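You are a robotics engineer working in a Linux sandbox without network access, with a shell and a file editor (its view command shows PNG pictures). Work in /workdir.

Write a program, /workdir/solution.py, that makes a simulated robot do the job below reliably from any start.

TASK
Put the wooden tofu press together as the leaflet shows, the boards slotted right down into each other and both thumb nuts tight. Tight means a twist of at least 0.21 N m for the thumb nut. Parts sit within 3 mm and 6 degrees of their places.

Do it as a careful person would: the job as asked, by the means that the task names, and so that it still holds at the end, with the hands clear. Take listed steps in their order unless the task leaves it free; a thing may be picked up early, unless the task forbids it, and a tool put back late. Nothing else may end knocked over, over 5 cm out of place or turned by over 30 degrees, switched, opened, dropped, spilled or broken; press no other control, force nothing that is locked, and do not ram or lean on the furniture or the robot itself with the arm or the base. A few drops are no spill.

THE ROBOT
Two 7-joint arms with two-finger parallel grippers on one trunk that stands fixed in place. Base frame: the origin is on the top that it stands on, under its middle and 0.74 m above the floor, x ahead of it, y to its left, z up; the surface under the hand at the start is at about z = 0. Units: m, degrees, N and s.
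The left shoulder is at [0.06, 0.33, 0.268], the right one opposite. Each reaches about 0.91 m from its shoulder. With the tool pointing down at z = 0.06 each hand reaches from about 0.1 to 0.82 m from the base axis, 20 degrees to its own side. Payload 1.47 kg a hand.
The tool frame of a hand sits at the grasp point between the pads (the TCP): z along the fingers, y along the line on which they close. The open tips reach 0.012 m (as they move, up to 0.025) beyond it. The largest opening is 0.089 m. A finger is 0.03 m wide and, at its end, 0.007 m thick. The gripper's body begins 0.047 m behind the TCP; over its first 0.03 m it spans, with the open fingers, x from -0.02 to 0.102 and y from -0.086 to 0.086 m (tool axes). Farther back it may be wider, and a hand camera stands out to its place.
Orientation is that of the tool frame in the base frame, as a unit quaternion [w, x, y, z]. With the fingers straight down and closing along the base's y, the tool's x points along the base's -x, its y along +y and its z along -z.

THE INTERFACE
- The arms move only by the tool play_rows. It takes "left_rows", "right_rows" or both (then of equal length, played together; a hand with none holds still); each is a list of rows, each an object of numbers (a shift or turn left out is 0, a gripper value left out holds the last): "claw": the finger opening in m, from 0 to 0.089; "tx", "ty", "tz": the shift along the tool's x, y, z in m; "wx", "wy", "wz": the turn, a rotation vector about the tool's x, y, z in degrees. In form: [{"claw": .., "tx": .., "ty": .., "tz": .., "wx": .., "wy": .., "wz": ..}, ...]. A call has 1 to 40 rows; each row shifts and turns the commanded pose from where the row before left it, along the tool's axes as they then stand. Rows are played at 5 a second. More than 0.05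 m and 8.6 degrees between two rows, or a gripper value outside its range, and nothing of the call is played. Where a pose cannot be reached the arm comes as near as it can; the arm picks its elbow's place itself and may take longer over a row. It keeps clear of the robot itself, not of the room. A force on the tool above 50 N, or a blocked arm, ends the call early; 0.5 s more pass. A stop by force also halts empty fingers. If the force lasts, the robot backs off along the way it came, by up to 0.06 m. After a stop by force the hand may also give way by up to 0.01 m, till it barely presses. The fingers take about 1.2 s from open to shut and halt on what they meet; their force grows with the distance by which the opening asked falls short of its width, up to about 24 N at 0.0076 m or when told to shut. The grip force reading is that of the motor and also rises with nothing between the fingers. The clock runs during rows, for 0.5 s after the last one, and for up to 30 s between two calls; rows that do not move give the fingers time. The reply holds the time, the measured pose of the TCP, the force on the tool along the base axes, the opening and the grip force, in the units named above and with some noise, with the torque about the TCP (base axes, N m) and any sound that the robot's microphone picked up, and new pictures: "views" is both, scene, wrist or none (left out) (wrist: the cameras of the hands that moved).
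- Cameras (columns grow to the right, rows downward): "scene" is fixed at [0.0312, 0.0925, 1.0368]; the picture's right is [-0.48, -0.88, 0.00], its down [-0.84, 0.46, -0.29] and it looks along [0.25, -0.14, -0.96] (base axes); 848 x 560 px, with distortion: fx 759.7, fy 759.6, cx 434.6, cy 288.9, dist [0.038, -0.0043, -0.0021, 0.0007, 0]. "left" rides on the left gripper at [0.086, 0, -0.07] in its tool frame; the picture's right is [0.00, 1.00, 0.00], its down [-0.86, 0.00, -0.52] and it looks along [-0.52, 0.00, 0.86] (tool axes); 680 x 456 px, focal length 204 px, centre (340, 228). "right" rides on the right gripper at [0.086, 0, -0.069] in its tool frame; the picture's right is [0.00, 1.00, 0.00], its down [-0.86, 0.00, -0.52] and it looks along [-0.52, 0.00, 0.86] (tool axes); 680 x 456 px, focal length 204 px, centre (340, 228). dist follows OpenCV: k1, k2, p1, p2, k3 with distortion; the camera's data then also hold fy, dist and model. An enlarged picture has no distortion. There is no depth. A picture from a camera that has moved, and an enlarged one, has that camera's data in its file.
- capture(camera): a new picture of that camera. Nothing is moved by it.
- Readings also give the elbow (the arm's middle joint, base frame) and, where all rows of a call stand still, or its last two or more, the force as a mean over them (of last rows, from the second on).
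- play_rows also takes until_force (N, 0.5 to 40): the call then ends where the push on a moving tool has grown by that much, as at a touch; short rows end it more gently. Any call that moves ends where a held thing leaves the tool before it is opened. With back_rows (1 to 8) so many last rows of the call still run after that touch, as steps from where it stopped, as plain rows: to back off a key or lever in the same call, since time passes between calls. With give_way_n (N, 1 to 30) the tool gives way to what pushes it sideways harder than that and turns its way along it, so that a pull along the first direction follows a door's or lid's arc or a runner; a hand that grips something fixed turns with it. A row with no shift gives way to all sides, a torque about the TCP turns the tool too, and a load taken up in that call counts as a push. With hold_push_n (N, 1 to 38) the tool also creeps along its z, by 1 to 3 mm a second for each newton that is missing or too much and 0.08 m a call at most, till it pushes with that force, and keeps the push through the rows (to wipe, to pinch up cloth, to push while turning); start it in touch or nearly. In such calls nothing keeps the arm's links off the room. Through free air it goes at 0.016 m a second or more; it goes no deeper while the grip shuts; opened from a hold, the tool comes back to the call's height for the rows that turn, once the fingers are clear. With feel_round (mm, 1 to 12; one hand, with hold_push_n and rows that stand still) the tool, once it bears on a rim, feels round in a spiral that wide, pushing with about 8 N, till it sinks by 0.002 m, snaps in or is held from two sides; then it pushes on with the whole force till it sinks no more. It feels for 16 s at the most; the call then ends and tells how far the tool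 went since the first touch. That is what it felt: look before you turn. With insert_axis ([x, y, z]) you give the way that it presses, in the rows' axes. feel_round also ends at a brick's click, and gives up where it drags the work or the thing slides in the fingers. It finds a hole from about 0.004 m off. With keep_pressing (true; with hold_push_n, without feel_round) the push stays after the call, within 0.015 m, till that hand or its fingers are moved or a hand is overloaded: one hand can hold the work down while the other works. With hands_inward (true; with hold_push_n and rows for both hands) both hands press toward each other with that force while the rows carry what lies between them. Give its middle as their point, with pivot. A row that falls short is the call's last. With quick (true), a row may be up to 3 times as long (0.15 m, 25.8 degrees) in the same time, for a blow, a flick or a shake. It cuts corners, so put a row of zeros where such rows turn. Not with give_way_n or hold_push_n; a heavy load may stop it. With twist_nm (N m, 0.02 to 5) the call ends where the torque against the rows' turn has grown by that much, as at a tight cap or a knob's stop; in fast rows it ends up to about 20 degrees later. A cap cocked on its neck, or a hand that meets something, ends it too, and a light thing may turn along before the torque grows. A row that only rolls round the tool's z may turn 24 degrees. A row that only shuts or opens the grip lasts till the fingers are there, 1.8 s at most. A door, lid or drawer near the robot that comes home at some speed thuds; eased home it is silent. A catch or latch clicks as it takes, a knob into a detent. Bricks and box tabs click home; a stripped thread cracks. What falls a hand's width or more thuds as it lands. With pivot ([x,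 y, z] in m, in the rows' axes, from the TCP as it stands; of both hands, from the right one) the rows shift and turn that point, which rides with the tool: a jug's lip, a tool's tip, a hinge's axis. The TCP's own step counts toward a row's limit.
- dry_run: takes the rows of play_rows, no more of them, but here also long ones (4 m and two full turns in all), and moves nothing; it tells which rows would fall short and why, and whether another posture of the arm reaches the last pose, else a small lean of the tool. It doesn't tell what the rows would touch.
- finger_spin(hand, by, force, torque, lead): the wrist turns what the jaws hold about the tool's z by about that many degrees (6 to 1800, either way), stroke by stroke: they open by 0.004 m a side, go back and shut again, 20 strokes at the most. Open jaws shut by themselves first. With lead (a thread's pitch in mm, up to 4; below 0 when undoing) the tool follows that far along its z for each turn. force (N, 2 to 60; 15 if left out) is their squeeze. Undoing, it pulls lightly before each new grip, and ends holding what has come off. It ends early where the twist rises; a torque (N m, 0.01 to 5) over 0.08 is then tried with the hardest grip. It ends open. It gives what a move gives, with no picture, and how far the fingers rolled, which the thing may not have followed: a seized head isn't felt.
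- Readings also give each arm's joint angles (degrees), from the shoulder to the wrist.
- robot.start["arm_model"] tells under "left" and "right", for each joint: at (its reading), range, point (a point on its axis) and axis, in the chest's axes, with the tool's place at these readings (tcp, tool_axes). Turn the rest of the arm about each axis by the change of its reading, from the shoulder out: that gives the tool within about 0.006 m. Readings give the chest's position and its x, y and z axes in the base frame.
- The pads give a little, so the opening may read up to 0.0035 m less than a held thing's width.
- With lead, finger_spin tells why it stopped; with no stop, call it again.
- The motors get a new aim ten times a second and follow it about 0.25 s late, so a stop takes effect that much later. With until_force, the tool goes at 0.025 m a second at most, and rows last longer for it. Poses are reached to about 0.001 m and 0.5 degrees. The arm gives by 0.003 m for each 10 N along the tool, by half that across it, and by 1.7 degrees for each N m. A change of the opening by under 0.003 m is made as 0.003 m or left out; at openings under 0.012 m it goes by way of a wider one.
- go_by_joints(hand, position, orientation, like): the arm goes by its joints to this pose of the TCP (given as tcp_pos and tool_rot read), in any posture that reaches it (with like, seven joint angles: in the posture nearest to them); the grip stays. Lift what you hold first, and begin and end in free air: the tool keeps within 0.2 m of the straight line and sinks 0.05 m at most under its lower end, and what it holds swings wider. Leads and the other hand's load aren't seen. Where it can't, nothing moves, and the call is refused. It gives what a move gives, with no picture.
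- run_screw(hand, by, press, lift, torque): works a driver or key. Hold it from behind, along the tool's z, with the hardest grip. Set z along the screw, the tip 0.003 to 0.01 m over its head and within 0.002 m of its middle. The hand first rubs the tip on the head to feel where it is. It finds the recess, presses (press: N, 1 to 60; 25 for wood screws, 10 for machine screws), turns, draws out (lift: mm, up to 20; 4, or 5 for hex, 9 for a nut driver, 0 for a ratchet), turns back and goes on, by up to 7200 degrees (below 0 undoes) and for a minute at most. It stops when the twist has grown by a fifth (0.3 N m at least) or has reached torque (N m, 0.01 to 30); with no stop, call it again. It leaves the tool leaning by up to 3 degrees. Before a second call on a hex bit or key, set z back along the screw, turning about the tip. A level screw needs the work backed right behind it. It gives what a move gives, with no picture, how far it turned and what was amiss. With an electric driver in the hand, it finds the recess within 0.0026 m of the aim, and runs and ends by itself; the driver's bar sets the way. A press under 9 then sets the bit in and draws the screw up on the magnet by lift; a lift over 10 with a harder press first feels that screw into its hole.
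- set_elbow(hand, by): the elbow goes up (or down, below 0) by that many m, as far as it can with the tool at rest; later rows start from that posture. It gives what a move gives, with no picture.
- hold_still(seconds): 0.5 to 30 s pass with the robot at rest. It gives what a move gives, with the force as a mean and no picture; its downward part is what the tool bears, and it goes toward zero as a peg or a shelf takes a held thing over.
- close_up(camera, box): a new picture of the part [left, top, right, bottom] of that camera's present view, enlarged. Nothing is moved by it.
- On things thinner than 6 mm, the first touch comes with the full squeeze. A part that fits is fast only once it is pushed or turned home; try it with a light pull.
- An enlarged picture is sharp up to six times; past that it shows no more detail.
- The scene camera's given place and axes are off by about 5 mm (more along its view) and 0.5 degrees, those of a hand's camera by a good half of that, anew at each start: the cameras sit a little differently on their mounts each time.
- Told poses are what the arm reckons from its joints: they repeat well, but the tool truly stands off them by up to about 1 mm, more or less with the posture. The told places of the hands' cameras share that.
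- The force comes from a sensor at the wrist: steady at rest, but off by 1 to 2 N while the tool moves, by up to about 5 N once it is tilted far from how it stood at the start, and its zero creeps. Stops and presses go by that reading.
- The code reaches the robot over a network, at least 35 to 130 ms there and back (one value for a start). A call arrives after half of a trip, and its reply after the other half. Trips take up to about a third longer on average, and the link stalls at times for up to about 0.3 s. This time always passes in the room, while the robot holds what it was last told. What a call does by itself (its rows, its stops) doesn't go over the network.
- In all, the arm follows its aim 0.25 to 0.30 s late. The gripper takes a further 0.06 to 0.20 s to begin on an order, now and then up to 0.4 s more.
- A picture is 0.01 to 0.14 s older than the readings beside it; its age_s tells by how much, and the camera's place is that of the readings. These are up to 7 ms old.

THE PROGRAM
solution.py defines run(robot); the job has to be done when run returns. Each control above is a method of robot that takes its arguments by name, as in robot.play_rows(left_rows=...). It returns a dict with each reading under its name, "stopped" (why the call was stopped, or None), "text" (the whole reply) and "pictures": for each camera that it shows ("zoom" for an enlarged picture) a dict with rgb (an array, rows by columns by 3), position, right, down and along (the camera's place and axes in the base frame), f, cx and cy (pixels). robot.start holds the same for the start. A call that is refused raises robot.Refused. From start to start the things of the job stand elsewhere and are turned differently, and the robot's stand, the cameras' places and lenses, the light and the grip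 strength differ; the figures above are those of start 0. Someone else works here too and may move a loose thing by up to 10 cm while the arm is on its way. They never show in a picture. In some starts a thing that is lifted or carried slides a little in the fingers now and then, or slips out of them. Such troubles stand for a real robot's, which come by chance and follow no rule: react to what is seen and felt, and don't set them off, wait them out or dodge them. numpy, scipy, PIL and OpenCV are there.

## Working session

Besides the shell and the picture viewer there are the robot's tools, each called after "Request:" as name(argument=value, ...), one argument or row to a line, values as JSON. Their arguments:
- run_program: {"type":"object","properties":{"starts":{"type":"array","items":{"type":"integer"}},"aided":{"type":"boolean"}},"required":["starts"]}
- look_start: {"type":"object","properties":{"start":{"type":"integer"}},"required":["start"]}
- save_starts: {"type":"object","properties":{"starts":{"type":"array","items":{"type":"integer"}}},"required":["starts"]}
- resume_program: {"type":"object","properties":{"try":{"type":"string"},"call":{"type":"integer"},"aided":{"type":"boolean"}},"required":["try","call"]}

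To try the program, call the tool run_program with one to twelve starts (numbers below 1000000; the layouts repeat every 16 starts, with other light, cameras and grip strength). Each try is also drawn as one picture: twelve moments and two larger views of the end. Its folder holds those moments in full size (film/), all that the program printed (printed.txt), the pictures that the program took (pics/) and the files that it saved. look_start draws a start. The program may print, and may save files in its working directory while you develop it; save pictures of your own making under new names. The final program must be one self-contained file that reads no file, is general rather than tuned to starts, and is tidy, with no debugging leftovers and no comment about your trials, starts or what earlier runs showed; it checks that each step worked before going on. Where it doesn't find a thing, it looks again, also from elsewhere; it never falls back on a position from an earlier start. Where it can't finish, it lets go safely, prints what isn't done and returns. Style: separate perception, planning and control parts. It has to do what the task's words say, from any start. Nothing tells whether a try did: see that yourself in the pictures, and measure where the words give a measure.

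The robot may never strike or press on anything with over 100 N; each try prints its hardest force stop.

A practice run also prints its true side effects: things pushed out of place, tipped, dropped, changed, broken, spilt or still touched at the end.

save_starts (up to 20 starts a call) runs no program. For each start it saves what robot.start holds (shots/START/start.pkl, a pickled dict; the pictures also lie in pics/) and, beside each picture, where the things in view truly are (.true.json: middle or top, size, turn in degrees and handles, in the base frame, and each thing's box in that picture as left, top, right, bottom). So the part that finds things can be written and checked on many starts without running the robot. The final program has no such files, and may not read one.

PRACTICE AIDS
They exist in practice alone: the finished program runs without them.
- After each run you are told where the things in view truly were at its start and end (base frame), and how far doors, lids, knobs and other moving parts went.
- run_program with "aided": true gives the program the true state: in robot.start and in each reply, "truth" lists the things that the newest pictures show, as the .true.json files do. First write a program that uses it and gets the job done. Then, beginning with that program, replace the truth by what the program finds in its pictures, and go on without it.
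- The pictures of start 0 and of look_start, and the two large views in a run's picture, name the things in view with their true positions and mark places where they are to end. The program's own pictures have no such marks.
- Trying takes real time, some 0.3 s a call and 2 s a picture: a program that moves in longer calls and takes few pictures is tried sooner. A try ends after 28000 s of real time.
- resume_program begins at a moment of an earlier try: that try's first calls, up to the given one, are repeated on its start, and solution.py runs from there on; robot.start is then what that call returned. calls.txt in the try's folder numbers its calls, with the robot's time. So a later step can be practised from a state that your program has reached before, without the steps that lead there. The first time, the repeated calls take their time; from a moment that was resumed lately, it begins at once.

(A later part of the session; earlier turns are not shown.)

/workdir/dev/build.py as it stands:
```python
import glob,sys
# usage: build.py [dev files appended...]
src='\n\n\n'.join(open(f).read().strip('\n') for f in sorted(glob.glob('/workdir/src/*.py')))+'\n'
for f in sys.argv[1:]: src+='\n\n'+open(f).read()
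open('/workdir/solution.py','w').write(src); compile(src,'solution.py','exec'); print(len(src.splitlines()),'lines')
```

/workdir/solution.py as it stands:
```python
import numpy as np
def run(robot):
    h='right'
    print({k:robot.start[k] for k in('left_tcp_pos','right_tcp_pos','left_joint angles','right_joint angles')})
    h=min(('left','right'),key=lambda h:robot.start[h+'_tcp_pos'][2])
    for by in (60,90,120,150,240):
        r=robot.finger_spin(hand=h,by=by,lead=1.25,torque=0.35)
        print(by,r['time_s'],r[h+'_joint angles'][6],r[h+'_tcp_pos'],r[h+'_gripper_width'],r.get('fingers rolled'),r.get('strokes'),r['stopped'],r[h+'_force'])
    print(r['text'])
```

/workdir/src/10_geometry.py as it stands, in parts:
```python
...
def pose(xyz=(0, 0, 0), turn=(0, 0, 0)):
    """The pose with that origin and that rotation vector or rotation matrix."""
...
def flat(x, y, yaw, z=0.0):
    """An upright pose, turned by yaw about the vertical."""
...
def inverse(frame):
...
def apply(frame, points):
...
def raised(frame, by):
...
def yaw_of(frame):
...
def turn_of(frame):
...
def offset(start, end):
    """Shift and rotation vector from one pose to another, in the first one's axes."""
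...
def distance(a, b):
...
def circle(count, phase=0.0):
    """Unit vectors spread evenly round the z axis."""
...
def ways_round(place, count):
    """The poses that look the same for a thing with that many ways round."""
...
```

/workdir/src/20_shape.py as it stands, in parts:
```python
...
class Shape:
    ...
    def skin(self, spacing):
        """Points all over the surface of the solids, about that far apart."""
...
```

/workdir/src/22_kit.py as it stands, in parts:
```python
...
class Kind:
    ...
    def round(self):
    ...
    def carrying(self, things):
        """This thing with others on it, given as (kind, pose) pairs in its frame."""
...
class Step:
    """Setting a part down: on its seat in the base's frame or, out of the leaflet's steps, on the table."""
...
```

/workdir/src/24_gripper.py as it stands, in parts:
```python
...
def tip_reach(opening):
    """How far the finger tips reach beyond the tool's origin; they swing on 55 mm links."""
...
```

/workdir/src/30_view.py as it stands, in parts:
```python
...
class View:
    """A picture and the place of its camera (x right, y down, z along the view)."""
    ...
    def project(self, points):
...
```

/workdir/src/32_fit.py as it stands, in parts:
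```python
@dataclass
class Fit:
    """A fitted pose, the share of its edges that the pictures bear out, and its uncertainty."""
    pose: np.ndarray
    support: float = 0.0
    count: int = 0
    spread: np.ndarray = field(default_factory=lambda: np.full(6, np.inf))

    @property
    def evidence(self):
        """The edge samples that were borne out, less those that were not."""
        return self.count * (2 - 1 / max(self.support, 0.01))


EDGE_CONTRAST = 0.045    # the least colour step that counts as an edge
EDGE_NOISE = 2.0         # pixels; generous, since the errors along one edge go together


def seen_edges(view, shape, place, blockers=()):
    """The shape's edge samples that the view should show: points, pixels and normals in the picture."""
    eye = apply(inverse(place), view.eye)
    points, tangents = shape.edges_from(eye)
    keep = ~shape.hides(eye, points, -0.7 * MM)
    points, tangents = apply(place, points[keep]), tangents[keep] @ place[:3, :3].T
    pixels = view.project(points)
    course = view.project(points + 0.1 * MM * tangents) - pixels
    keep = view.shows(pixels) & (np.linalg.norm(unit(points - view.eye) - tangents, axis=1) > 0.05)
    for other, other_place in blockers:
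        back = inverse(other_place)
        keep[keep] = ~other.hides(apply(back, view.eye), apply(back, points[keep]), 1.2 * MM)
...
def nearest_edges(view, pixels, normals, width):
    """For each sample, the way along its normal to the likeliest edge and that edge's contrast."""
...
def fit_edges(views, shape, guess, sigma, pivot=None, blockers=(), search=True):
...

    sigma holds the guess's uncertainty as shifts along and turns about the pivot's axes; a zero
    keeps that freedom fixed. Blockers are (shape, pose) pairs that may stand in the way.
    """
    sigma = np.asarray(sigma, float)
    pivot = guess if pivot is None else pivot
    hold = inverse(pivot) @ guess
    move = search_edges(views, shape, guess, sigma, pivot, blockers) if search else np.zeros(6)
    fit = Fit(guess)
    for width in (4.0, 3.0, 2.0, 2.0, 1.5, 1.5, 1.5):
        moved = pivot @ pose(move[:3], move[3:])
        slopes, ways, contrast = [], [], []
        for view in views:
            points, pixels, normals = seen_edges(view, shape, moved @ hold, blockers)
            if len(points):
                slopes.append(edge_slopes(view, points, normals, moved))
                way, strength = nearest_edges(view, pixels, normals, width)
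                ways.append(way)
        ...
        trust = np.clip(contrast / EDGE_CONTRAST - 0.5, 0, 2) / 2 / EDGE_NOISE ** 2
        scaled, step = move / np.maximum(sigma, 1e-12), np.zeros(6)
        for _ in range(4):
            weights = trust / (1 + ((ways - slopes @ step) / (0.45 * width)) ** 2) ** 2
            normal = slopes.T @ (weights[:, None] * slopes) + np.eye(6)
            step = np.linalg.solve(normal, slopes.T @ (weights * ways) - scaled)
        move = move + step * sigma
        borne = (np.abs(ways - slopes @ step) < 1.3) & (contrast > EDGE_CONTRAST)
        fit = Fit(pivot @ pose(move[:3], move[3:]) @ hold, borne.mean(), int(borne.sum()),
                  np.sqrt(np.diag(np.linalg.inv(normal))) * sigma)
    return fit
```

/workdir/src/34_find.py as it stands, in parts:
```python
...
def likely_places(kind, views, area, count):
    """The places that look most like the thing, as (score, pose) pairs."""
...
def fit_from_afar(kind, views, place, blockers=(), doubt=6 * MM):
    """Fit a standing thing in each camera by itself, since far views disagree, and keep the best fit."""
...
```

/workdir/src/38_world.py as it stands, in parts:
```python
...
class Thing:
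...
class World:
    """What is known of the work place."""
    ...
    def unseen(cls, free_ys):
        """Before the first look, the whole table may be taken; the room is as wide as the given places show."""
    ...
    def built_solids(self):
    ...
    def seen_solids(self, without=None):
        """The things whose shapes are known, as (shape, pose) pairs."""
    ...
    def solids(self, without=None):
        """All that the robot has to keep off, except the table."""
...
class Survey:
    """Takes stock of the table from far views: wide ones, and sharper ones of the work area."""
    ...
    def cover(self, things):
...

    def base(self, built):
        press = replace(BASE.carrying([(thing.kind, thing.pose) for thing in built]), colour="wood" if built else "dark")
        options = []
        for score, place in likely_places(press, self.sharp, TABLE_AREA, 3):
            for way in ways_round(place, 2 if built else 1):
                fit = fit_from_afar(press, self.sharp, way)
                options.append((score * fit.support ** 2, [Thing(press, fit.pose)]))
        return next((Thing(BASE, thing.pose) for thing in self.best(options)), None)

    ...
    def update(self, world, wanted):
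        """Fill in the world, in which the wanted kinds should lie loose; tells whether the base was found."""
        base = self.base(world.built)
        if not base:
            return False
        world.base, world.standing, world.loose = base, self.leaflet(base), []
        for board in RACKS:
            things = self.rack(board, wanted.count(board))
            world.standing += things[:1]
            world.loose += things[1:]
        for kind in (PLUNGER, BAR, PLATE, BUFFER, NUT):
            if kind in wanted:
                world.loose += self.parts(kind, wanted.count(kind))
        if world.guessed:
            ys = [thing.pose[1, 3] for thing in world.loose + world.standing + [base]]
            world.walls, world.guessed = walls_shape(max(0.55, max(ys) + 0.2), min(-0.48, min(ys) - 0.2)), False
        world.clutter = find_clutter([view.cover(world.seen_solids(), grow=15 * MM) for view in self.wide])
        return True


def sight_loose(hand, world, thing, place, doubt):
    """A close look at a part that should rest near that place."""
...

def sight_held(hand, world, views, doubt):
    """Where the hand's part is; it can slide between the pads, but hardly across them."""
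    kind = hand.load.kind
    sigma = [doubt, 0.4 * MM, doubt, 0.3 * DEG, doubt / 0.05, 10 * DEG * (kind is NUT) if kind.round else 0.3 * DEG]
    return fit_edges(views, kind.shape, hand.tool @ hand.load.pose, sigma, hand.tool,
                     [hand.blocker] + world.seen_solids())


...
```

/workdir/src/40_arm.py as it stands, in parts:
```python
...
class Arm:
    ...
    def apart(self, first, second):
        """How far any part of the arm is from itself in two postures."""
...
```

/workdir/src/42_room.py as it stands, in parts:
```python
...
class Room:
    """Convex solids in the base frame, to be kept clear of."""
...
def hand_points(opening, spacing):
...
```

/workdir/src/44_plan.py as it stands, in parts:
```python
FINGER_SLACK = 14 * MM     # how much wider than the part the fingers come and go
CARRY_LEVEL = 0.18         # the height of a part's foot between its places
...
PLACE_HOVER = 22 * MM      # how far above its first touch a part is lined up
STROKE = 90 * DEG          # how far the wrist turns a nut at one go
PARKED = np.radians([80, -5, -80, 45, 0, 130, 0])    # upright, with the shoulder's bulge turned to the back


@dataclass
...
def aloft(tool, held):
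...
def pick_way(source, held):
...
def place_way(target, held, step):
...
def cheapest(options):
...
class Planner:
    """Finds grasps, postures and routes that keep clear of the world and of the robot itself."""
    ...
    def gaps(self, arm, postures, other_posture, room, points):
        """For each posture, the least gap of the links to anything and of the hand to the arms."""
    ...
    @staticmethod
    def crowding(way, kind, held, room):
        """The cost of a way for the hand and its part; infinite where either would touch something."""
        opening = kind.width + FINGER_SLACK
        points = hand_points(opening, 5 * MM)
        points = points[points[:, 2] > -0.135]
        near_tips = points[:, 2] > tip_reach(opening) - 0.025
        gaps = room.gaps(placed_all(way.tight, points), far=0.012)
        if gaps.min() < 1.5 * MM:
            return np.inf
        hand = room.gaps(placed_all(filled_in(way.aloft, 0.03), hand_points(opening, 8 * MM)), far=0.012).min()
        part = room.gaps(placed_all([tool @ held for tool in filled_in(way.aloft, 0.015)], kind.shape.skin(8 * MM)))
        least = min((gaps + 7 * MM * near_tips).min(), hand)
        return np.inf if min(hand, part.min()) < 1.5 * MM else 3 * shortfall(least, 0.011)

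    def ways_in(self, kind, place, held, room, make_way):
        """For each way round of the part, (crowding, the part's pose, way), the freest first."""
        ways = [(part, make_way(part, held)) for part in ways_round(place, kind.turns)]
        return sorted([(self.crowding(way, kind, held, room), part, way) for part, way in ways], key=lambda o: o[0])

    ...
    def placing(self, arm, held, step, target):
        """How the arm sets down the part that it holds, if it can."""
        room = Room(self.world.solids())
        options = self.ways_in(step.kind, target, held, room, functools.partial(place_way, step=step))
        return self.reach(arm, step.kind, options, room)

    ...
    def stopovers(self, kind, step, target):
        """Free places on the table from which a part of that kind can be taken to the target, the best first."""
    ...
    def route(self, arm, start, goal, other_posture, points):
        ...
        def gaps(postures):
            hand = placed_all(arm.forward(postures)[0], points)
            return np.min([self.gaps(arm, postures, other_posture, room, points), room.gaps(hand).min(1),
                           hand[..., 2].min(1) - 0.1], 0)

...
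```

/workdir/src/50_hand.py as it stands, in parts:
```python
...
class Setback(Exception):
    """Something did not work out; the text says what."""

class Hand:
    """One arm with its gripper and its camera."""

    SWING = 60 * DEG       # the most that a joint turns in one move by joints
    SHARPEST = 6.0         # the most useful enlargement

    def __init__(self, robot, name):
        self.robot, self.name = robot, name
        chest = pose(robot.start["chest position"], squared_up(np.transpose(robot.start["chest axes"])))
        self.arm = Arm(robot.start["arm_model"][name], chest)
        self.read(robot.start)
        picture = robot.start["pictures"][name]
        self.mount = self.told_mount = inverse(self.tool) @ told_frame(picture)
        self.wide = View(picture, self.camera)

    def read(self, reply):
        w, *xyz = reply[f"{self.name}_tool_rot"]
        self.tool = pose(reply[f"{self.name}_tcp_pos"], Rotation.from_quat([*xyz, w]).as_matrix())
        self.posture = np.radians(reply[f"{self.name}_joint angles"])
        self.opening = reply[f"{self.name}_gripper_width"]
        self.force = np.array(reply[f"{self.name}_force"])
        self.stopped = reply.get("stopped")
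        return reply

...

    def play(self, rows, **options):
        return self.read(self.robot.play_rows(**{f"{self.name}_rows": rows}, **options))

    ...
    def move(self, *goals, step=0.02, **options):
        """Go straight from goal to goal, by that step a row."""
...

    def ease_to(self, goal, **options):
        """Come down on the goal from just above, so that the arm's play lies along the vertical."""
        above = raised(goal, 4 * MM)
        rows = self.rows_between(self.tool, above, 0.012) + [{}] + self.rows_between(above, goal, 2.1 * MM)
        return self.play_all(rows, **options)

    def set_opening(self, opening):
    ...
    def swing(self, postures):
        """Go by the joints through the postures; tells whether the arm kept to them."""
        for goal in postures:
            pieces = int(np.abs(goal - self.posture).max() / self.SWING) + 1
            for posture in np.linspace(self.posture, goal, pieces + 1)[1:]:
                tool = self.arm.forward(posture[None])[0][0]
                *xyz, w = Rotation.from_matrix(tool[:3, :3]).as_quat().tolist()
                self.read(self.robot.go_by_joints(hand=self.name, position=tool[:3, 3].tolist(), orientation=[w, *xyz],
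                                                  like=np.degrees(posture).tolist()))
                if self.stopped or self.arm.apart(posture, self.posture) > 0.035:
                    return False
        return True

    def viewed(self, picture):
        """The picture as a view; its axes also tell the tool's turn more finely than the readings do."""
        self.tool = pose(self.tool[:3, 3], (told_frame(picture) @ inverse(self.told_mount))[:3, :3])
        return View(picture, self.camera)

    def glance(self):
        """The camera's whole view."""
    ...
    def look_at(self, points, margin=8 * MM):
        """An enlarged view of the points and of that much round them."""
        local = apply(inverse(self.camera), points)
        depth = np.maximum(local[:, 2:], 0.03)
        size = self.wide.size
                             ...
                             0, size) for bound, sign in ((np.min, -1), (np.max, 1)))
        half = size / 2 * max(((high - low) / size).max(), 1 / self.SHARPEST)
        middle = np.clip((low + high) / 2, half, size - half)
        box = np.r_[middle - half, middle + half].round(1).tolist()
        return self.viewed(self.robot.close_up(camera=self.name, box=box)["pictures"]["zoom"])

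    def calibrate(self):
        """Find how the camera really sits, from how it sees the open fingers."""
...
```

```bash
cd /workdir; python3 - <<'E'
def sub(p,a,b,n=1):
    s=open(p).read(); assert s.count(a)>=1,(p,a); open(p,'w').write(s.replace(a,b) if n==0 else s.replace(a,b,n))
# --- fit: the weakest support
sub('src/32_fit.py','''    """A fitted pose, the share of its edges that the pictures bear out, and its uncertainty."""
    pose: np.ndarray
    support: float = 0.0
    count: int = 0
    spread: np.ndarray = field(default_factory=lambda: np.full(6, np.inf))
''','''    """A fitted pose and how well the pictures bear it out."""
    pose: np.ndarray
    support: float = 0.0     # the share of its edge samples that lie on edges
    count: int = 0           # their number
    weakest: float = 0.0     # that share among the samples that tell the most about any one shift
''')
sub('src/32_fit.py','''        fit = Fit(pivot @ pose(move[:3], move[3:]) @ hold, borne.mean(), int(borne.sum()),
                  np.sqrt(np.diag(np.linalg.inv(normal))) * sigma)
    return fit''','''    telling = (slopes[:, :2] / np.maximum(sigma[:2], 1e-12) @ circle(12)[:6, :2].T) ** 2
    return Fit(pivot @ pose(move[:3], move[3:]) @ hold, borne.mean(), int(borne.sum()),
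               (borne @ telling / np.maximum(telling.sum(0), 1e-12)).min())''')
sub('src/32_fit.py','''    fit = Fit(guess)
    for width''','''    for width''')
# --- world
sub('src/38_world.py','''    def base(self, built):
        press = replace(BASE.carrying([(thing.kind, thing.pose) for thing in built]), colour="wood" if built else "dark")
        options = []
        for score, place in likely_places(press, self.sharp, TABLE_AREA, 3):
            for way in ways_round(place, 2 if built else 1):
                fit = fit_from_afar(press, self.sharp, way)
                options.append((score * fit.support ** 2, [Thing(press, fit.pose)]))
''','''    def base(self, built, before):
        """The base with what is built on it; in doubt, it has not been turned end for end."""
        press = BASE.carrying([(thing.kind, thing.pose) for thing in built])
        press, options = replace(press, colour="wood" if built else "dark"), []
        for score, place in likely_places(press, self.sharp, TABLE_AREA, 3):
            for way in ways_round(place, 2 if built else 1):
                fit = fit_from_afar(press, self.sharp, way)
                favour = 1.2 if built and fit.pose[:3, 0] @ before.pose[:3, 0] > 0 else 1.0
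                options.append((favour * score * fit.support ** 2, [Thing(press, fit.pose)]))
''')
sub('src/38_world.py','base = self.base(world.built)','base = self.base(world.built, world.base)')
s=open('src/38_world.py').read()
s=s[:s.index('def sight_held')]+'''def sight_held(hand, world, views, held, doubt):
    """Where the hand's part is, near a pose in the tool's frame; it can slide between the pads, hardly across them."""
    kind = hand.load.kind
    sigma = [max(doubt, 1.5 * MM), 0.4 * MM, doubt, 0.3 * DEG, doubt / (0.03 if kind.round else 0.08),
             10 * DEG * (kind is NUT) if kind.round else 0.3 * DEG]
    return fit_edges(views, kind.shape, hand.tool @ held, sigma, hand.tool @ pose((0, 0, tip_reach(kind.width) - 0.01)),
                     [hand.blocker] + world.seen_solids())


def sight_base(hand, world, views, doubt):
    sigma = [doubt, doubt, 1 * MM, 0.1 * DEG, 0.1 * DEG, doubt / 0.17]
    return fit_edges(views, BASE.shape, world.base.pose, sigma, None, hand.blockers + world.built_solids())


def sight_seated(hand, world, views, kind, place):
    """How a part that has been let go sits near its place."""
    sigma = [1.5 * MM, 1.5 * MM, 3 * MM, 2 * DEG, 2 * DEG, 20 * DEG * (kind is NUT) if kind.round else 1 * DEG]
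    return fit_edges(views, kind.shape, place, sigma, None, [hand.blocker] + world.seen_solids())
'''
open('src/38_world.py','w').write(s)
# --- plan
sub('src/44_plan.py','''# upright, with the shoulder's bulge turned to the back
''','''# upright, with the shoulder's bulge turned to the back
LOOKOUTS = PARKED + np.radians([[0, 0, 0, 0, 0, 0, 0], [0, 0, 22, 0, 0, 0, 0], [0, 0, 0, 25, 0, -15, 0]])
''')
sub('src/44_plan.py','''    def crowding(way, kind, held, room):
        """The cost of a way for the hand and its part; infinite where either would touch something."""''','''    def crowding(way, kind, held, room, margin=1.5 * MM):
        """The cost of a way for the hand and its part; infinite where either comes within the margin of something."""''')
sub('src/44_plan.py','if gaps.min() < 1.5 * MM:','if gaps.min() < margin:')
sub('src/44_plan.py','part.min()) < 1.5 * MM else','part.min()) < margin else')
sub('src/44_plan.py','''    def ways_in(self, kind, place, held, room, make_way):''','''    def ways_in(self, kind, place, held, room, make_way, margin=1.5 * MM):''')
sub('src/44_plan.py','''        return sorted([(self.crowding(way, kind, held, room), part, way) for part, way in ways], key=lambda o: o[0])''','''        options = [(self.crowding(way, kind, held, room, margin), part, way) for part, way in ways]
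        return sorted(options, key=lambda option: option[0])''')
sub('src/44_plan.py','''        room = Room(self.world.solids())
        options = self.ways_in(step.kind, target, held, room, functools.partial(place_way, step=step))''','''        if step.screwed and held[2, 2] > -np.cos(8 * DEG):
            return None
        room = Room(self.world.solids())
        options = self.ways_in(step.kind, target, held, room, functools.partial(place_way, step=step), 0.0)''')
sub('src/44_plan.py','hand[..., 2].min(1) - 0.1]','hand[..., 2].min(1) - 0.13]')
# --- hand
sub('src/50_hand.py','''        self.wide = View(picture, self.camera)
''','''        self.wide = View(picture, self.camera)
        self.load = None
''')
sub('src/50_hand.py','''        self.stopped = reply.get("stopped")
''','''        self.twist = -self.tool[:3, 2] @ reply[f"{self.name}_wrist_torque"]
        self.stopped = reply.get("stopped")
''')
sub('src/50_hand.py','''class Hand:''','''@dataclass
class Load:
    """A part between the fingers, with poses in the tool's frame."""
    kind: Kind
    pose: np.ndarray        # as last seen
    taken: np.ndarray       # as it was taken, or after it last slid


class Hand:''')
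sub('src/50_hand.py','''    def play(self, rows''','''    @property
    def part(self):
        """The pose of the part that the hand holds."""
        return self.tool @ self.load.pose

    @property
    def blockers(self):
        return [self.blocker] + ([(self.load.kind.shape, self.part)] if self.load else [])

    @property
    def outline(self):
        """Points all over the hand and its load, in the tool's frame."""
        points = hand_points(self.opening, 0.018)
        return np.r_[points, apply(self.load.pose, self.load.kind.shape.skin(0.012))] if self.load else points

    def check_load(self):
        if self.load and abs(self.opening - self.load.kind.width) > 4 * MM:
            name, self.load = self.load.kind.name, None
            raise Setback(f"the {name} is not between the fingers")

    def play(self, rows''')
sub('src/50_hand.py','''    def ease_to(self''','''    def go(self, *goals, step=0.02, **options):
        """Like move, where nothing should be in the way."""
        arrived = self.move(*goals, step=step, **options)
        self.check_load()
        if not arrived:
            raise Setback(f"the {self.name} hand was stopped on its way")

    def rise(self):
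        """Go straight up till the hand and its load are above everything."""
        lack = CARRY_LEVEL - apply(self.tool, self.outline)[:, 2].min()
        if lack > 5 * MM:
            self.move(raised(self.tool, lack), step=0.01)

    def ease_to(self''')
sub('src/50_hand.py','''                self.read(self.robot.go_by_joints(hand=self.name, position=tool[:3, 3].tolist(), orientation=[w, *xyz],
                                                  like=np.degrees(posture).tolist()))
''','''                try:
                    self.read(self.robot.go_by_joints(hand=self.name, position=tool[:3, 3].tolist(),
                                                      orientation=[w, *xyz], like=np.degrees(posture).tolist()))
                except self.robot.Refused:
                    return False
''')
sub('src/50_hand.py','''    def viewed(self''','''    def spin(self, angle, pitch, torque):
        """Turn what lies between the fingers down a thread; tells whether it has turned all that way freely."""
        self.read(self.robot.finger_spin(hand=self.name, by=angle / DEG, lead=pitch / MM, torque=torque))
        return not self.stopped

    def mean_twist(self, count):
        """The torque with which the tool turns something about its axis, as a mean of readings at rest."""
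        twists = []
        for _ in range(count):
            self.play([{}])
            twists.append(self.twist)
        return np.mean(twists)

    def viewed(self''')
sub('src/50_hand.py','''        middle = np.clip((low + high) / 2, half, size - half)
        box = np.r_[middle - half, middle + half].round(1).tolist()
        return self.viewed(self.robot.close_up(camera=self.name, box=box)["pictures"]["zoom"])
''','''        return self.close_up(np.clip((low + high) / 2, half, size - half), half)

    def close_up(self, middle, half):
        box = np.r_[middle - half, middle + half].round(1).tolist()
        return self.viewed(self.robot.close_up(camera=self.name, box=box)["pictures"]["zoom"])

    def scan(self):
        """The whole view, and four enlarged views that together show the work area."""
        wide = self.glance()
        half = wide.size / 8
        middle = np.clip(wide.project(np.array([0.295, -0.05, 0])), 2 * half, wide.size - 2 * half).round()
        return [wide] + [self.close_up(middle + half * way, half) for way in itertools.product((-1, 1), repeat=2)]
''')
E
cat > src/52_crew.py <<'E'
class Crew:
    """The two hands, what they know of the work place, and how they get about in it."""

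    LOOKOUT_LEVEL = 0.42

    def __init__(self, robot):
        self.hands = [Hand(robot, name) for name in ("left", "right")]
        self.world = World.unseen([hand.tool[1, 3] for hand in self.hands])
        self.planner = Planner([hand.arm for hand in self.hands], self.world)

    @property
    def carrier(self):
        return next((hand for hand in self.hands if hand.load), None)

    def other(self, hand):
        return self.hands[1 - self.hands.index(hand)]

    def wake(self):
        """Get to know the cameras, and lift the hands clear of the table, which has not been seen yet."""
        for hand in self.hands:
            hand.calibrate()
            hand.move(raised(hand.tool, max(0.0, self.LOOKOUT_LEVEL - hand.tool[2, 3])), step=0.04)

    def travel(self, hand, posture):
        for _ in range(4):
            route = self.planner.route(hand.arm, hand.posture, posture, self.other(hand).posture, hand.outline)
            arrived = route is not None and hand.swing(route)
            hand.check_load()
            if arrived:
                return
        raise Setback(f"the {hand.name} arm finds no free way")

    def park(self, hand, posture=PARKED):
        if hand.arm.apart(hand.posture, posture) > 0.035:
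            hand.rise()
            self.travel(hand, posture)

    def park_both(self, posture=PARKED):
        """Park the hands as far as they get, the one that is further out first."""
        for hand in 2 * sorted(self.hands, key=lambda hand: -hand.arm.side * hand.tool[1, 3]):
            try:
                self.park(hand, posture)
            except Setback as setback:
                print(f"While parking: {setback}.")

    def take_stock(self, wanted, lookout):
        """Look the whole table over for the base and the wanted kinds."""
        self.park_both(lookout)
        scans = [hand.scan() for hand in self.hands]
        balls = np.vstack([hand.arm.balls(hand.posture[None])[0][0, BALL_LINKS <= 4] for hand in self.hands])
        for hand, views in zip(self.hands, scans):
            for view in views:
                view.cover(hand.blockers + [(MAST, np.eye(4))], balls)
        survey = Survey([views[0] for views in scans], [view for views in scans for view in views[1:]])
        if not survey.update(self.world, wanted):
            raise Setback("the base is not in sight")
E
cat > src/54_handle.py <<'E'
GUARD = 6.0    # newtons at which a move that should be free stops


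class Taker:
    """Picks a part up."""

    def __init__(self, crew, transfer):
        self.crew, self.world, self.transfer = crew, crew.world, transfer
        self.hand = next(hand for hand in crew.hands if hand.arm is transfer.arm)
        self.thing, self.kind = transfer.thing, transfer.thing.kind

    def way_in(self, doubt):
        """Look at the part, and give the way to it as it lies now."""
        fit = sight_loose(self.hand, self.world, self.thing, self.thing.pose, doubt)
        if fit.support < 0.5 or fit.weakest < 0.35:
            raise Setback(f"the {self.kind.name} is not where it was")
        self.thing.pose = fit.pose
        way = pick_way(fit.pose, self.transfer.held)
        room = Room(self.world.solids(self.thing))
        if np.isinf(Planner.crowding(way, self.kind, self.transfer.held, room, 0.0)):
            raise Setback(f"there is no room to grip the {self.kind.name}")
        return way

    def grip(self):
        """Shut the fingers, which centre the part and square it between them."""
        hand, planned = self.hand, self.transfer.held
        hand.set_opening(self.kind.width - 1.5 * MM if self.kind.soft else 0.0)
        hand.play([{}])
        seen = inverse(hand.tool) @ self.thing.pose
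        held = pose(seen[:3, 3] * (1, 0, 1), turn_of(seen @ inverse(planned)) * Y_AXIS) @ pose(turn=planned[:3, :3])
        hand.load = Load(self.kind, held, held)
        hand.check_load()
        self.world.loose.remove(self.thing)

    def take(self):
        hand, transfer = self.hand, self.transfer
        self.crew.park(self.crew.other(hand))
        hand.set_opening(self.kind.width + FINGER_SLACK)
        self.crew.travel(hand, transfer.pick.posture)
        self.thing.pose = transfer.pick.part
        hand.go(pick_way(self.thing.pose, transfer.held).aloft[1], until_force=GUARD)
        way = self.way_in(5 * MM)
        hand.go(*way.aloft[1:], step=0.005, until_force=GUARD)
        hand.go(way.tight[0], step=0.004, until_force=GUARD)
        way = self.way_in(2 * MM)
        if distance(hand.tool, way.tight[0]) > 1.2 * MM:
            hand.ease_to(way.tight[0], until_force=GUARD)
        self.grip()
        top, hover, lifted = pick_way(hand.part, hand.load.pose).aloft
        hand.go(lifted, step=0.005)
        hand.go(hover, top)
        watch_load(hand, self.world, [hand.look_at(apply(hand.part, self.kind.corners))])


def watch_load(hand, world, views):
    """See how the hand holds its part now; it is taken to have slid only if that fits clearly better."""
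    load = hand.load
    steady, slid = sight_held(hand, world, views, load.taken, 0.5 * MM), sight_held(hand, world, views, load.pose, 6 * MM)
    if slid.support > steady.support + 0.1:
        steady, load.taken = slid, inverse(hand.tool) @ slid.pose
    if steady.support < 0.35 and load.kind.soft:
        hand.load = None
        raise Setback(f"the {load.kind.name} is not between the fingers")
    load.pose = inverse(hand.tool) @ steady.pose


def set_down(crew, hand, reach):
    """Stand the hand's part on the table."""
    kind = hand.load.kind
    crew.travel(hand, reach.posture)
    watch_load(hand, crew.world, [hand.look_at(apply(hand.part, kind.corners))])
    way = place_way(reach.part, hand.load.pose, Step(kind, None))
    hand.go(*way.aloft, until_force=GUARD)
    hand.move(raised(way.tight[0], -3 * MM), step=0.002, until_force=3)
    hand.check_load()
    thing, held = Thing(kind, flat(*hand.part[:2, 3], yaw_of(hand.part))), hand.load.pose
    hand.set_opening(kind.width + FINGER_SLACK)
    hand.load = None
    crew.world.loose.append(thing)
    hand.go(*pick_way(hand.tool @ held, held).aloft[::-1], step=0.01)


class Fitter:
    """Builds the hand's part into the press."""

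    ABOVE = 4 * MM         # how far above a gate a part is lined up
    IN_LINE = 0.5 * MM
    HOME = 2 * MM

    def __init__(self, crew, hand, step, reach):
        self.crew, self.world, self.hand, self.step, self.kind = crew, crew.world, hand, step, step.kind
        self.posture = reach.posture
        self.seat = inverse(self.world.base.pose) @ reach.part

    @property
    def target(self):
        return self.world.base.pose @ self.seat

    @property
    def height(self):
        """How far the held part is above its seat."""
        return self.hand.part[2, 3] - self.target[2, 3]

    def watch_base(self, views, doubt):
        fit = sight_base(self.hand, self.world, views, doubt)
        if fit.support < 0.55 or fit.weakest < 0.4:
            raise Setback("the base is not where it was")
        self.world.base.pose = flat(*fit.pose[:2, 3], yaw_of(fit.pose), fit.pose[2, 3])

    def look(self, points):
        """A view of the whole base and a closer one of the points."""
        return [self.hand.look_at(apply(self.world.base.pose, BASE.corners)), self.hand.look_at(points)]

    def measure(self):
        """See how the held part stands to the base."""
        hand, corners = self.hand, self.kind.corners
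        mouth = apply(raised(self.target, min(self.step.gates[0], self.height)), corners * (1, 1, 0))
        views = self.look(np.r_[apply(hand.part, corners), mouth])
        watch_load(hand, self.world, views)
        self.watch_base(views, 2 * MM)
        if self.kind.round:
            self.seat = flat(*self.seat[:2, 3], yaw_of(inverse(self.world.base.pose) @ hand.part), self.seat[2, 3])

    def line_up(self, height):
        """Bring the part to that height right above its seat, as nearly as the arm's play allows."""
        hand, goal = self.hand, raised(self.target, height)
        for _ in range(6):
            miss = apply(hand.part, self.kind.corners) - apply(goal, self.kind.corners)
            if np.hypot(*miss[:, :2].T).max() < self.IN_LINE and np.abs(miss[:, 2]).max() < 1.5 * MM:
                break
            hand.ease_to(goal @ inverse(hand.load.pose), until_force=GUARD)
            hand.check_load()

    def lower(self, height):
        """Go straight down to that height above the seat, or till the part meets something."""
        hand = self.hand
        hand.move(raised(hand.tool, height - self.height), step=1.5 * MM, until_force=self.step.push)
        hand.check_load()

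    def approach(self):
        hand = self.hand
        self.crew.travel(hand, self.posture)
        views = [hand.look_at(apply(self.world.base.pose, BASE.corners), 15 * MM)]
        self.watch_base(views, 6 * MM)
        way = place_way(self.target, hand.load.pose, self.step)
        if np.isinf(Planner.crowding(way, self.kind, hand.load.pose, Room(self.world.solids()), -0.5 * MM)):
            raise Setback(f"there is no room to set the {self.kind.name} in")
        hand.go(*way.aloft, until_force=GUARD)
        self.measure()

    def insert(self):
        """Lead the part through its gates; tells whether it got down to its seat or, a nut, onto its thread."""
        gates = self.step.gates
        for gate, then in zip(gates, [gate + self.ABOVE for gate in gates[1:]] + [-3 * MM]):
            self.line_up(gate + self.ABOVE)
            self.measure()
            self.line_up(gate + self.ABOVE)
            self.lower(then)
            if self.height > (gate - 1.5 * MM if self.step.screwed else max(then, 0) + self.HOME):
                return False
        return True

    def let_go(self):
        hand = self.hand
        hand.set_opening(self.kind.width + FINGER_SLACK)
        hand.load = None

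    def check(self):
        """Look from above at how the part sits."""
        hand = self.hand
        hand.go(raised(hand.tool, self.step.gates[0] + PLACE_HOVER), step=0.005, until_force=GUARD)
        views = self.look(apply(self.target, self.kind.corners))
        fit = sight_seated(hand, self.world, views, self.kind, self.target)
        self.world.built.append(Thing(self.kind, self.seat))
        self.watch_base(views, 2 * MM)
        hand.rise()

    def build_in(self):
        self.approach()
        for _ in range(3):
            if self.insert():
                break
            self.hand.go(raised(self.hand.tool, self.step.gates[0] + self.ABOVE - self.height), step=0.003)
            self.measure()
        else:
            raise Setback(f"the {self.kind.name} does not go in")
        if self.step.screwed:
            Screwer(self.hand, self.target).screw_home()
        self.let_go()
        self.check()


class Screwer:
    """Runs the hand's nut, which rests on its thread, down to its seat and tightens it."""

    PITCH = 1.25 * MM
    TIGHT = 0.30      # N m, with a margin over what is asked

    def __init__(self, hand, seat):
        self.hand = hand
        self.start = pose(seat[:3, 3], DOWN[:3, :3])
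        self.start = flat(*seat[:2, 3], yaw_of(hand.tool) - np.pi, (seat @ inverse(hand.load.pose))[2, 3]) @ DOWN
        self.travel = hand.part[2, 3] - seat[2, 3]

    def turn_back(self):
        self.hand.set_opening(NUT.width + FINGER_SLACK)
        self.hand.go(raised(self.start, 4 * MM), step=0.004)
        self.hand.ease_to(self.start, until_force=GUARD)

    def run_down(self):
        """Spin the nut stroke by stroke till it resists."""
        hand = self.hand
        for stroke in range(40):
            free = hand.spin(STROKE, self.PITCH, 0.2)
            hand.load = None
            self.turn_back()
            if not free:
                return
        raise Setback("the thumb nut does not come down")

    def tighten(self):
        """Turn on slowly with the hardest grip till the nut bears the torque."""
        hand = self.hand
        for _ in range(3):
            at_rest = hand.mean_twist(6)
            hand.set_opening(0.0)
            for _ in range(round(STROKE / (2 * DEG))):
                hand.play([{"wz": 2.0}])
                if hand.twist - at_rest > self.TIGHT - 0.05 and hand.mean_twist(6) - at_rest > self.TIGHT:
                    return
            self.turn_back()
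        raise Setback("the thumb nut does not get tight")

    def screw_home(self):
        self.run_down()
        self.tighten()
E
cat > src/60_job.py <<'E'
# =============================================================================
# The job
# =============================================================================


class Job:
    """Goes through the leaflet's steps; after a setback it looks the table over again."""

    SETBACKS = 6    # for one step

    def __init__(self, robot):
        self.crew = Crew(robot)
        self.world, self.planner = self.crew.world, self.crew.planner

    @property
    def steps_left(self):
        return STEPS[len(self.world.built):]

    def choose(self, step, target):
        """The best transfer of a part to the target or, failing that, to a place from which it gets there."""
        things = [thing for thing in self.world.loose if thing.kind is step.kind]
        if not things:
            raise Setback(f"no {step.kind.name} is in sight")
        goals = itertools.chain([(step, target)], ((Step(step.kind, None), spot)
                                                   for spot in self.planner.stopovers(step.kind, step, target)))
        for goal in goals:
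            transfer = cheapest(self.planner.transfer(thing, *goal) for thing in things)
            if transfer:
                return transfer
        raise Setback(f"the {step.kind.name} is out of reach")

    def put_aside(self, hand, step, target):
        """Set the hand's part down where it can be taken up again in a better way."""
        for spot in self.planner.stopovers(step.kind, step, target):
            reach = self.planner.placing(hand.arm, hand.load.pose, Step(step.kind, None), spot)
            if reach:
                return set_down(self.crew, hand, reach)
        raise Setback(f"there is no place to set the {step.kind.name} down")

    def carry_out(self, step):
        for _ in range(3):
            if not self.crew.carrier:
                Taker(self.crew, self.choose(step, self.world.base.pose @ step.seat)).take()
            hand, target = self.crew.carrier, self.world.base.pose @ step.seat
            self.crew.park(self.crew.other(hand))
            reach = self.planner.placing(hand.arm, hand.load.pose, step, target)
            if reach:
                return Fitter(self.crew, hand, step, reach).build_in()
            self.put_aside(hand, step, target)
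        raise Setback(f"no grasp gets the {step.kind.name} to its place")

    def take_stock(self, lookout):
        wanted = [step.kind for step in self.steps_left[1 if self.crew.carrier else 0:]]
        self.crew.take_stock(wanted, LOOKOUTS[lookout % len(LOOKOUTS)])

    def build(self):
        """Tells whether all steps got done."""
        setbacks = 0
        while self.steps_left and setbacks < self.SETBACKS:
            left = len(self.steps_left)
            try:
                if setbacks or not self.world.base:
                    self.take_stock(max(setbacks - 1, 0))
                self.carry_out(self.steps_left[0])
            except Setback as setback:
                print(f"Setback: {setback}.")
                setbacks += 1
            if len(self.steps_left) < left:
                setbacks = 0
        return not self.steps_left

    def run(self):
        self.crew.wake()
        done = self.build()
        self.crew.park_both()
        print("The press is together." if done else
              "Not built in: " + ", ".join(step.kind.name for step in self.steps_left) + ".")


def run(robot):
    Job(robot).run()
E
cat > dev/dbg.py <<'E'
# ---- development logging (not part of the final program)
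import pickle,time,os
np.set_printoptions(precision=2,suppress=True,linewidth=220)
_LOG=open('log.txt','w',buffering=1); _S=dict(n=0,calls=0,t=0.0); _print=print
def _l(*a): _print('%4d %6.1f'%(_S['calls'],_S['t']),*a,file=_LOG)
def print(*a): _print(*a); _l('>>>',*a)
def mmdeg(v): return np.r_[v[:3]/MM,v[3:]/DEG]
def _draw(view,shape,place,bl):
    im=np.clip(view.rgb[...,::-1],0,255).astype(np.uint8).copy()
    pts,pix,nrm=seen_edges(view,shape,place,bl)
    if len(pts):
        way,c=nearest_edges(view,pix,nrm,1.5)
        for p,w,k in zip(pix,way,c):
            cv2.circle(im,tuple(np.round(p*16).astype(int)),16,(0,255,0) if abs(w)<1.3 and k>EDGE_CONTRAST else (0,0,255),-1,cv2.LINE_AA,4)
    return im
_fe=fit_edges
def fit_edges(views,shape,guess,sigma,pivot=None,blockers=(),search=True):
    f=_fe(views,shape,guess,sigma,pivot,blockers,search); _S['last']=(views,shape,guess,blockers); return f
def _wrap_sight(name):
    fn=globals()[name]
    def w(hand,world,*a):
        f=fn(hand,world,*a); views,shape,guess,bl=_S['last']; _S['n']+=1
        tag=name[6:]; d=offset(guess,f.pose)
        if tag=='held': d=offset(pose(guess[:3,3],hand.tool[:3,:3]),f.pose@pose(turn=guess[:3,:3].T@hand.tool[:3,:3])); tag+='%.1f'%(a[-1]/MM)
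        _l('  see#%d'%_S['n'],tag,'s%.2f w%.2f n%d'%(f.support,f.weakest,f.count),mmdeg(d))
        os.makedirs('d',exist_ok=True)
        cv2.imwrite('d/%03d_%s.jpg'%(_S['n'],tag),np.hstack([cv2.resize(_draw(v,shape,f.pose,bl),(680,456)) for v in views]),[1,80])
        return f
    globals()[name]=w
for _n in [n for n in list(globals()) if n.startswith('sight_')]: _wrap_sight(_n)
def _wrap(cls,name,before=None,after=None):
    fn=getattr(cls,name)
    def w(self,*a,**k):
        if before: before(self,*a,**k)
        r=fn(self,*a,**k)
        if after: after(self,r,*a,**k)
        return r
    setattr(cls,name,w)
def _after_read(h,r,reply):
    _S['t']=reply.get('time_s',_S['t'])
    if h.stopped: _l('  stop',h.name,h.stopped[:110],'F',h.force,'op %.1f'%(h.opening/MM),'z %.1f'%(h.tool[2,3]/MM))
    for line in str(reply.get('text','')).splitlines():
        if 'sound' in line.lower(): _l('  ',line[:150])
_wrap(Hand,'read',after=_after_read)
_wrap(Hand,'calibrate',after=lambda h,f:_l('cal',h.name,'%.2f'%f.support,mmdeg(offset(h.told_mount,h.mount))))
_wrap(Hand,'swing',after=lambda h,r,p:r or _l('  swing failed',h.name,np.degrees(h.posture).round(),np.degrees(p).round()))
_wrap(Hand,'mean_twist',after=lambda h,r,c:_l('  twist %.3f'%r,'yaw %.1f'%(yaw_of(h.tool)/DEG),'op %.1f'%(h.opening/MM),h.force))
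_wrap(Hand,'spin',after=lambda h,r,*a:(_S.__setitem__('spins',_S.get('spins',0)+1),r or _l('  spin stop at',_S['spins'])))
_wrap(Taker,'take',before=lambda t:(_S.__setitem__('spins',0),_l('== TAKE',t.kind.name,t.hand.name,'cost %.1f'%t.transfer.cost,t.thing.pose[:3,3]/MM,'grasp',mmdeg(offset(DOWN,inverse(t.transfer.held)))[[0,4]])))
_wrap(Taker,'grip',after=lambda t,r:_l('  gripped %.1f'%(t.hand.opening/MM),t.hand.force,mmdeg(offset(inverse(t.transfer.held),inverse(t.hand.load.pose)))))
_wrap(Fitter,'approach',before=lambda f:_l('-- FIT',f.kind.name))
_wrap(Fitter,'line_up',after=lambda f,r,h:_l('  lined %.0f'%(h/MM),mmdeg(offset(raised(f.target,h),f.hand.part))))
_wrap(Fitter,'lower',after=lambda f,r,h:_l('  lowered %.0f:'%(h/MM),mmdeg(offset(f.target,f.hand.part)),'F',f.hand.force,'op %.1f'%(f.hand.opening/MM)))
def _after_survey(s,r,world,wanted):
    _S['n']+=1; os.makedirs('d',exist_ok=True)
    _l('SURVEY#%d'%_S['n'],r,[(t.kind.name[:7],*(t.pose[:2,3]/MM).round().tolist(),round(yaw_of(t.pose)/DEG)) for t in ([world.base] if world.base else [])+world.loose+world.standing])
    ims=[np.clip(v.rgb[...,::-1],0,255).astype(np.uint8) for v in s.sharp]
    cv2.imwrite('d/%03d_survey.jpg'%_S['n'],np.vstack([np.hstack([np.vstack(ims[i:i+2]),np.vstack(ims[i+2:i+4])]) for i in (0,4)]))
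_wrap(Survey,'update',after=_after_survey)
class _Robot:
    def __init__(s,r): s.r=r; s.start=r.start; s.Refused=r.Refused
    def __getattr__(s,n):
        f=getattr(s.r,n)
        def w(**k):
            _S['calls']+=1
            try: return f(**k)
            except s.r.Refused as e: _l('  REFUSED',n,str(e)[:200]); raise
        return w
_run=run
def run(robot):
    t=time.time(); _run(_Robot(robot)); _l('real %.0f s'%(time.time()-t))
E
python3 dev/build.py dev/dbg.py
```

```text
2040 lines
```

Request:
run_program(
  starts=[48],
)

```text
start 48: the program ran to its end; ended at 2385 s after 1735 calls; force stops 0; side effects: none; picture: runs/024_start48/film.png
truly, at the start (base frame, m): tofu press base middle [0.266, 0.01, 0.067], turned 79.0 degrees; drain plate middle [0.169, 0.215, 0.006], turned -87.0 degrees; long side board middle [0.403, -0.149, 0.04], turned 176.0 degrees; short end board middle [0.352, -0.304, 0.035], turned -156.0 degrees; long side board middle [0.4, -0.191, 0.04], turned 176.0 degrees; short end board middle [0.369, -0.343, 0.035], turned -156.0 degrees; wooden plunger middle [0.423, 0.221, 0.029], turned -93.0 degrees; press bar middle [0.451, -0.002, 0.007], turned 95.0 degrees; rubber buffer middle [0.342, 0.241, 0.008], turned 53.0 degrees; rubber buffer middle [0.213, 0.302, 0.008], turned 35.0 degrees; thumb nut middle [0.212, -0.161, 0.009], turned 72.0 degrees; thumb nut middle [0.147, -0.216, 0.009], turned 69.0 degrees; long board rack middle [0.402, -0.17, 0.01], turned -94.0 degrees; leaflet middle [0.606, 0.021, 0.133], turned -91.0 degrees; iron pot prong middle [0.345, 0.425, 0.044], turned -180.0 degrees; iron pot prong middle [0.345, 0.465, 0.044], turned -180.0 degrees
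truly, at the end (base frame, m): tofu press base middle [0.347, -0.036, 0.067], turned -32.0 degrees; long side board middle [0.365, -0.007, 0.043], turned 148.0 degrees; short end board middle [0.301, -0.007, 0.048], turned 58.0 degrees; long side board middle [0.329, -0.064, 0.043], turned 148.0 degrees; short end board middle [0.393, -0.064, 0.048], turned 58.0 degrees; wooden plunger middle [0.346, -0.034, 0.064], turned 148.0 degrees; press bar middle [0.347, -0.036, 0.102], turned -32.0 degrees; rubber buffer middle [0.273, 0.012, 0.117], turned -71.0 degrees; rubber buffer middle [0.421, -0.083, 0.117], turned 6.0 degrees; thumb nut middle [0.273, 0.011, 0.134], turned -33.0 degrees; thumb nut middle [0.422, -0.082, 0.134], turned -34.0 degrees
Setback: the long board does not go in.
Setback: the press bar is not between the fingers.
Setback: the base is not where it was.
Setback: the base is not where it was.
Setback: the thumb nut is not where it was.
Setback: the base is not where it was.
The press is together.
```

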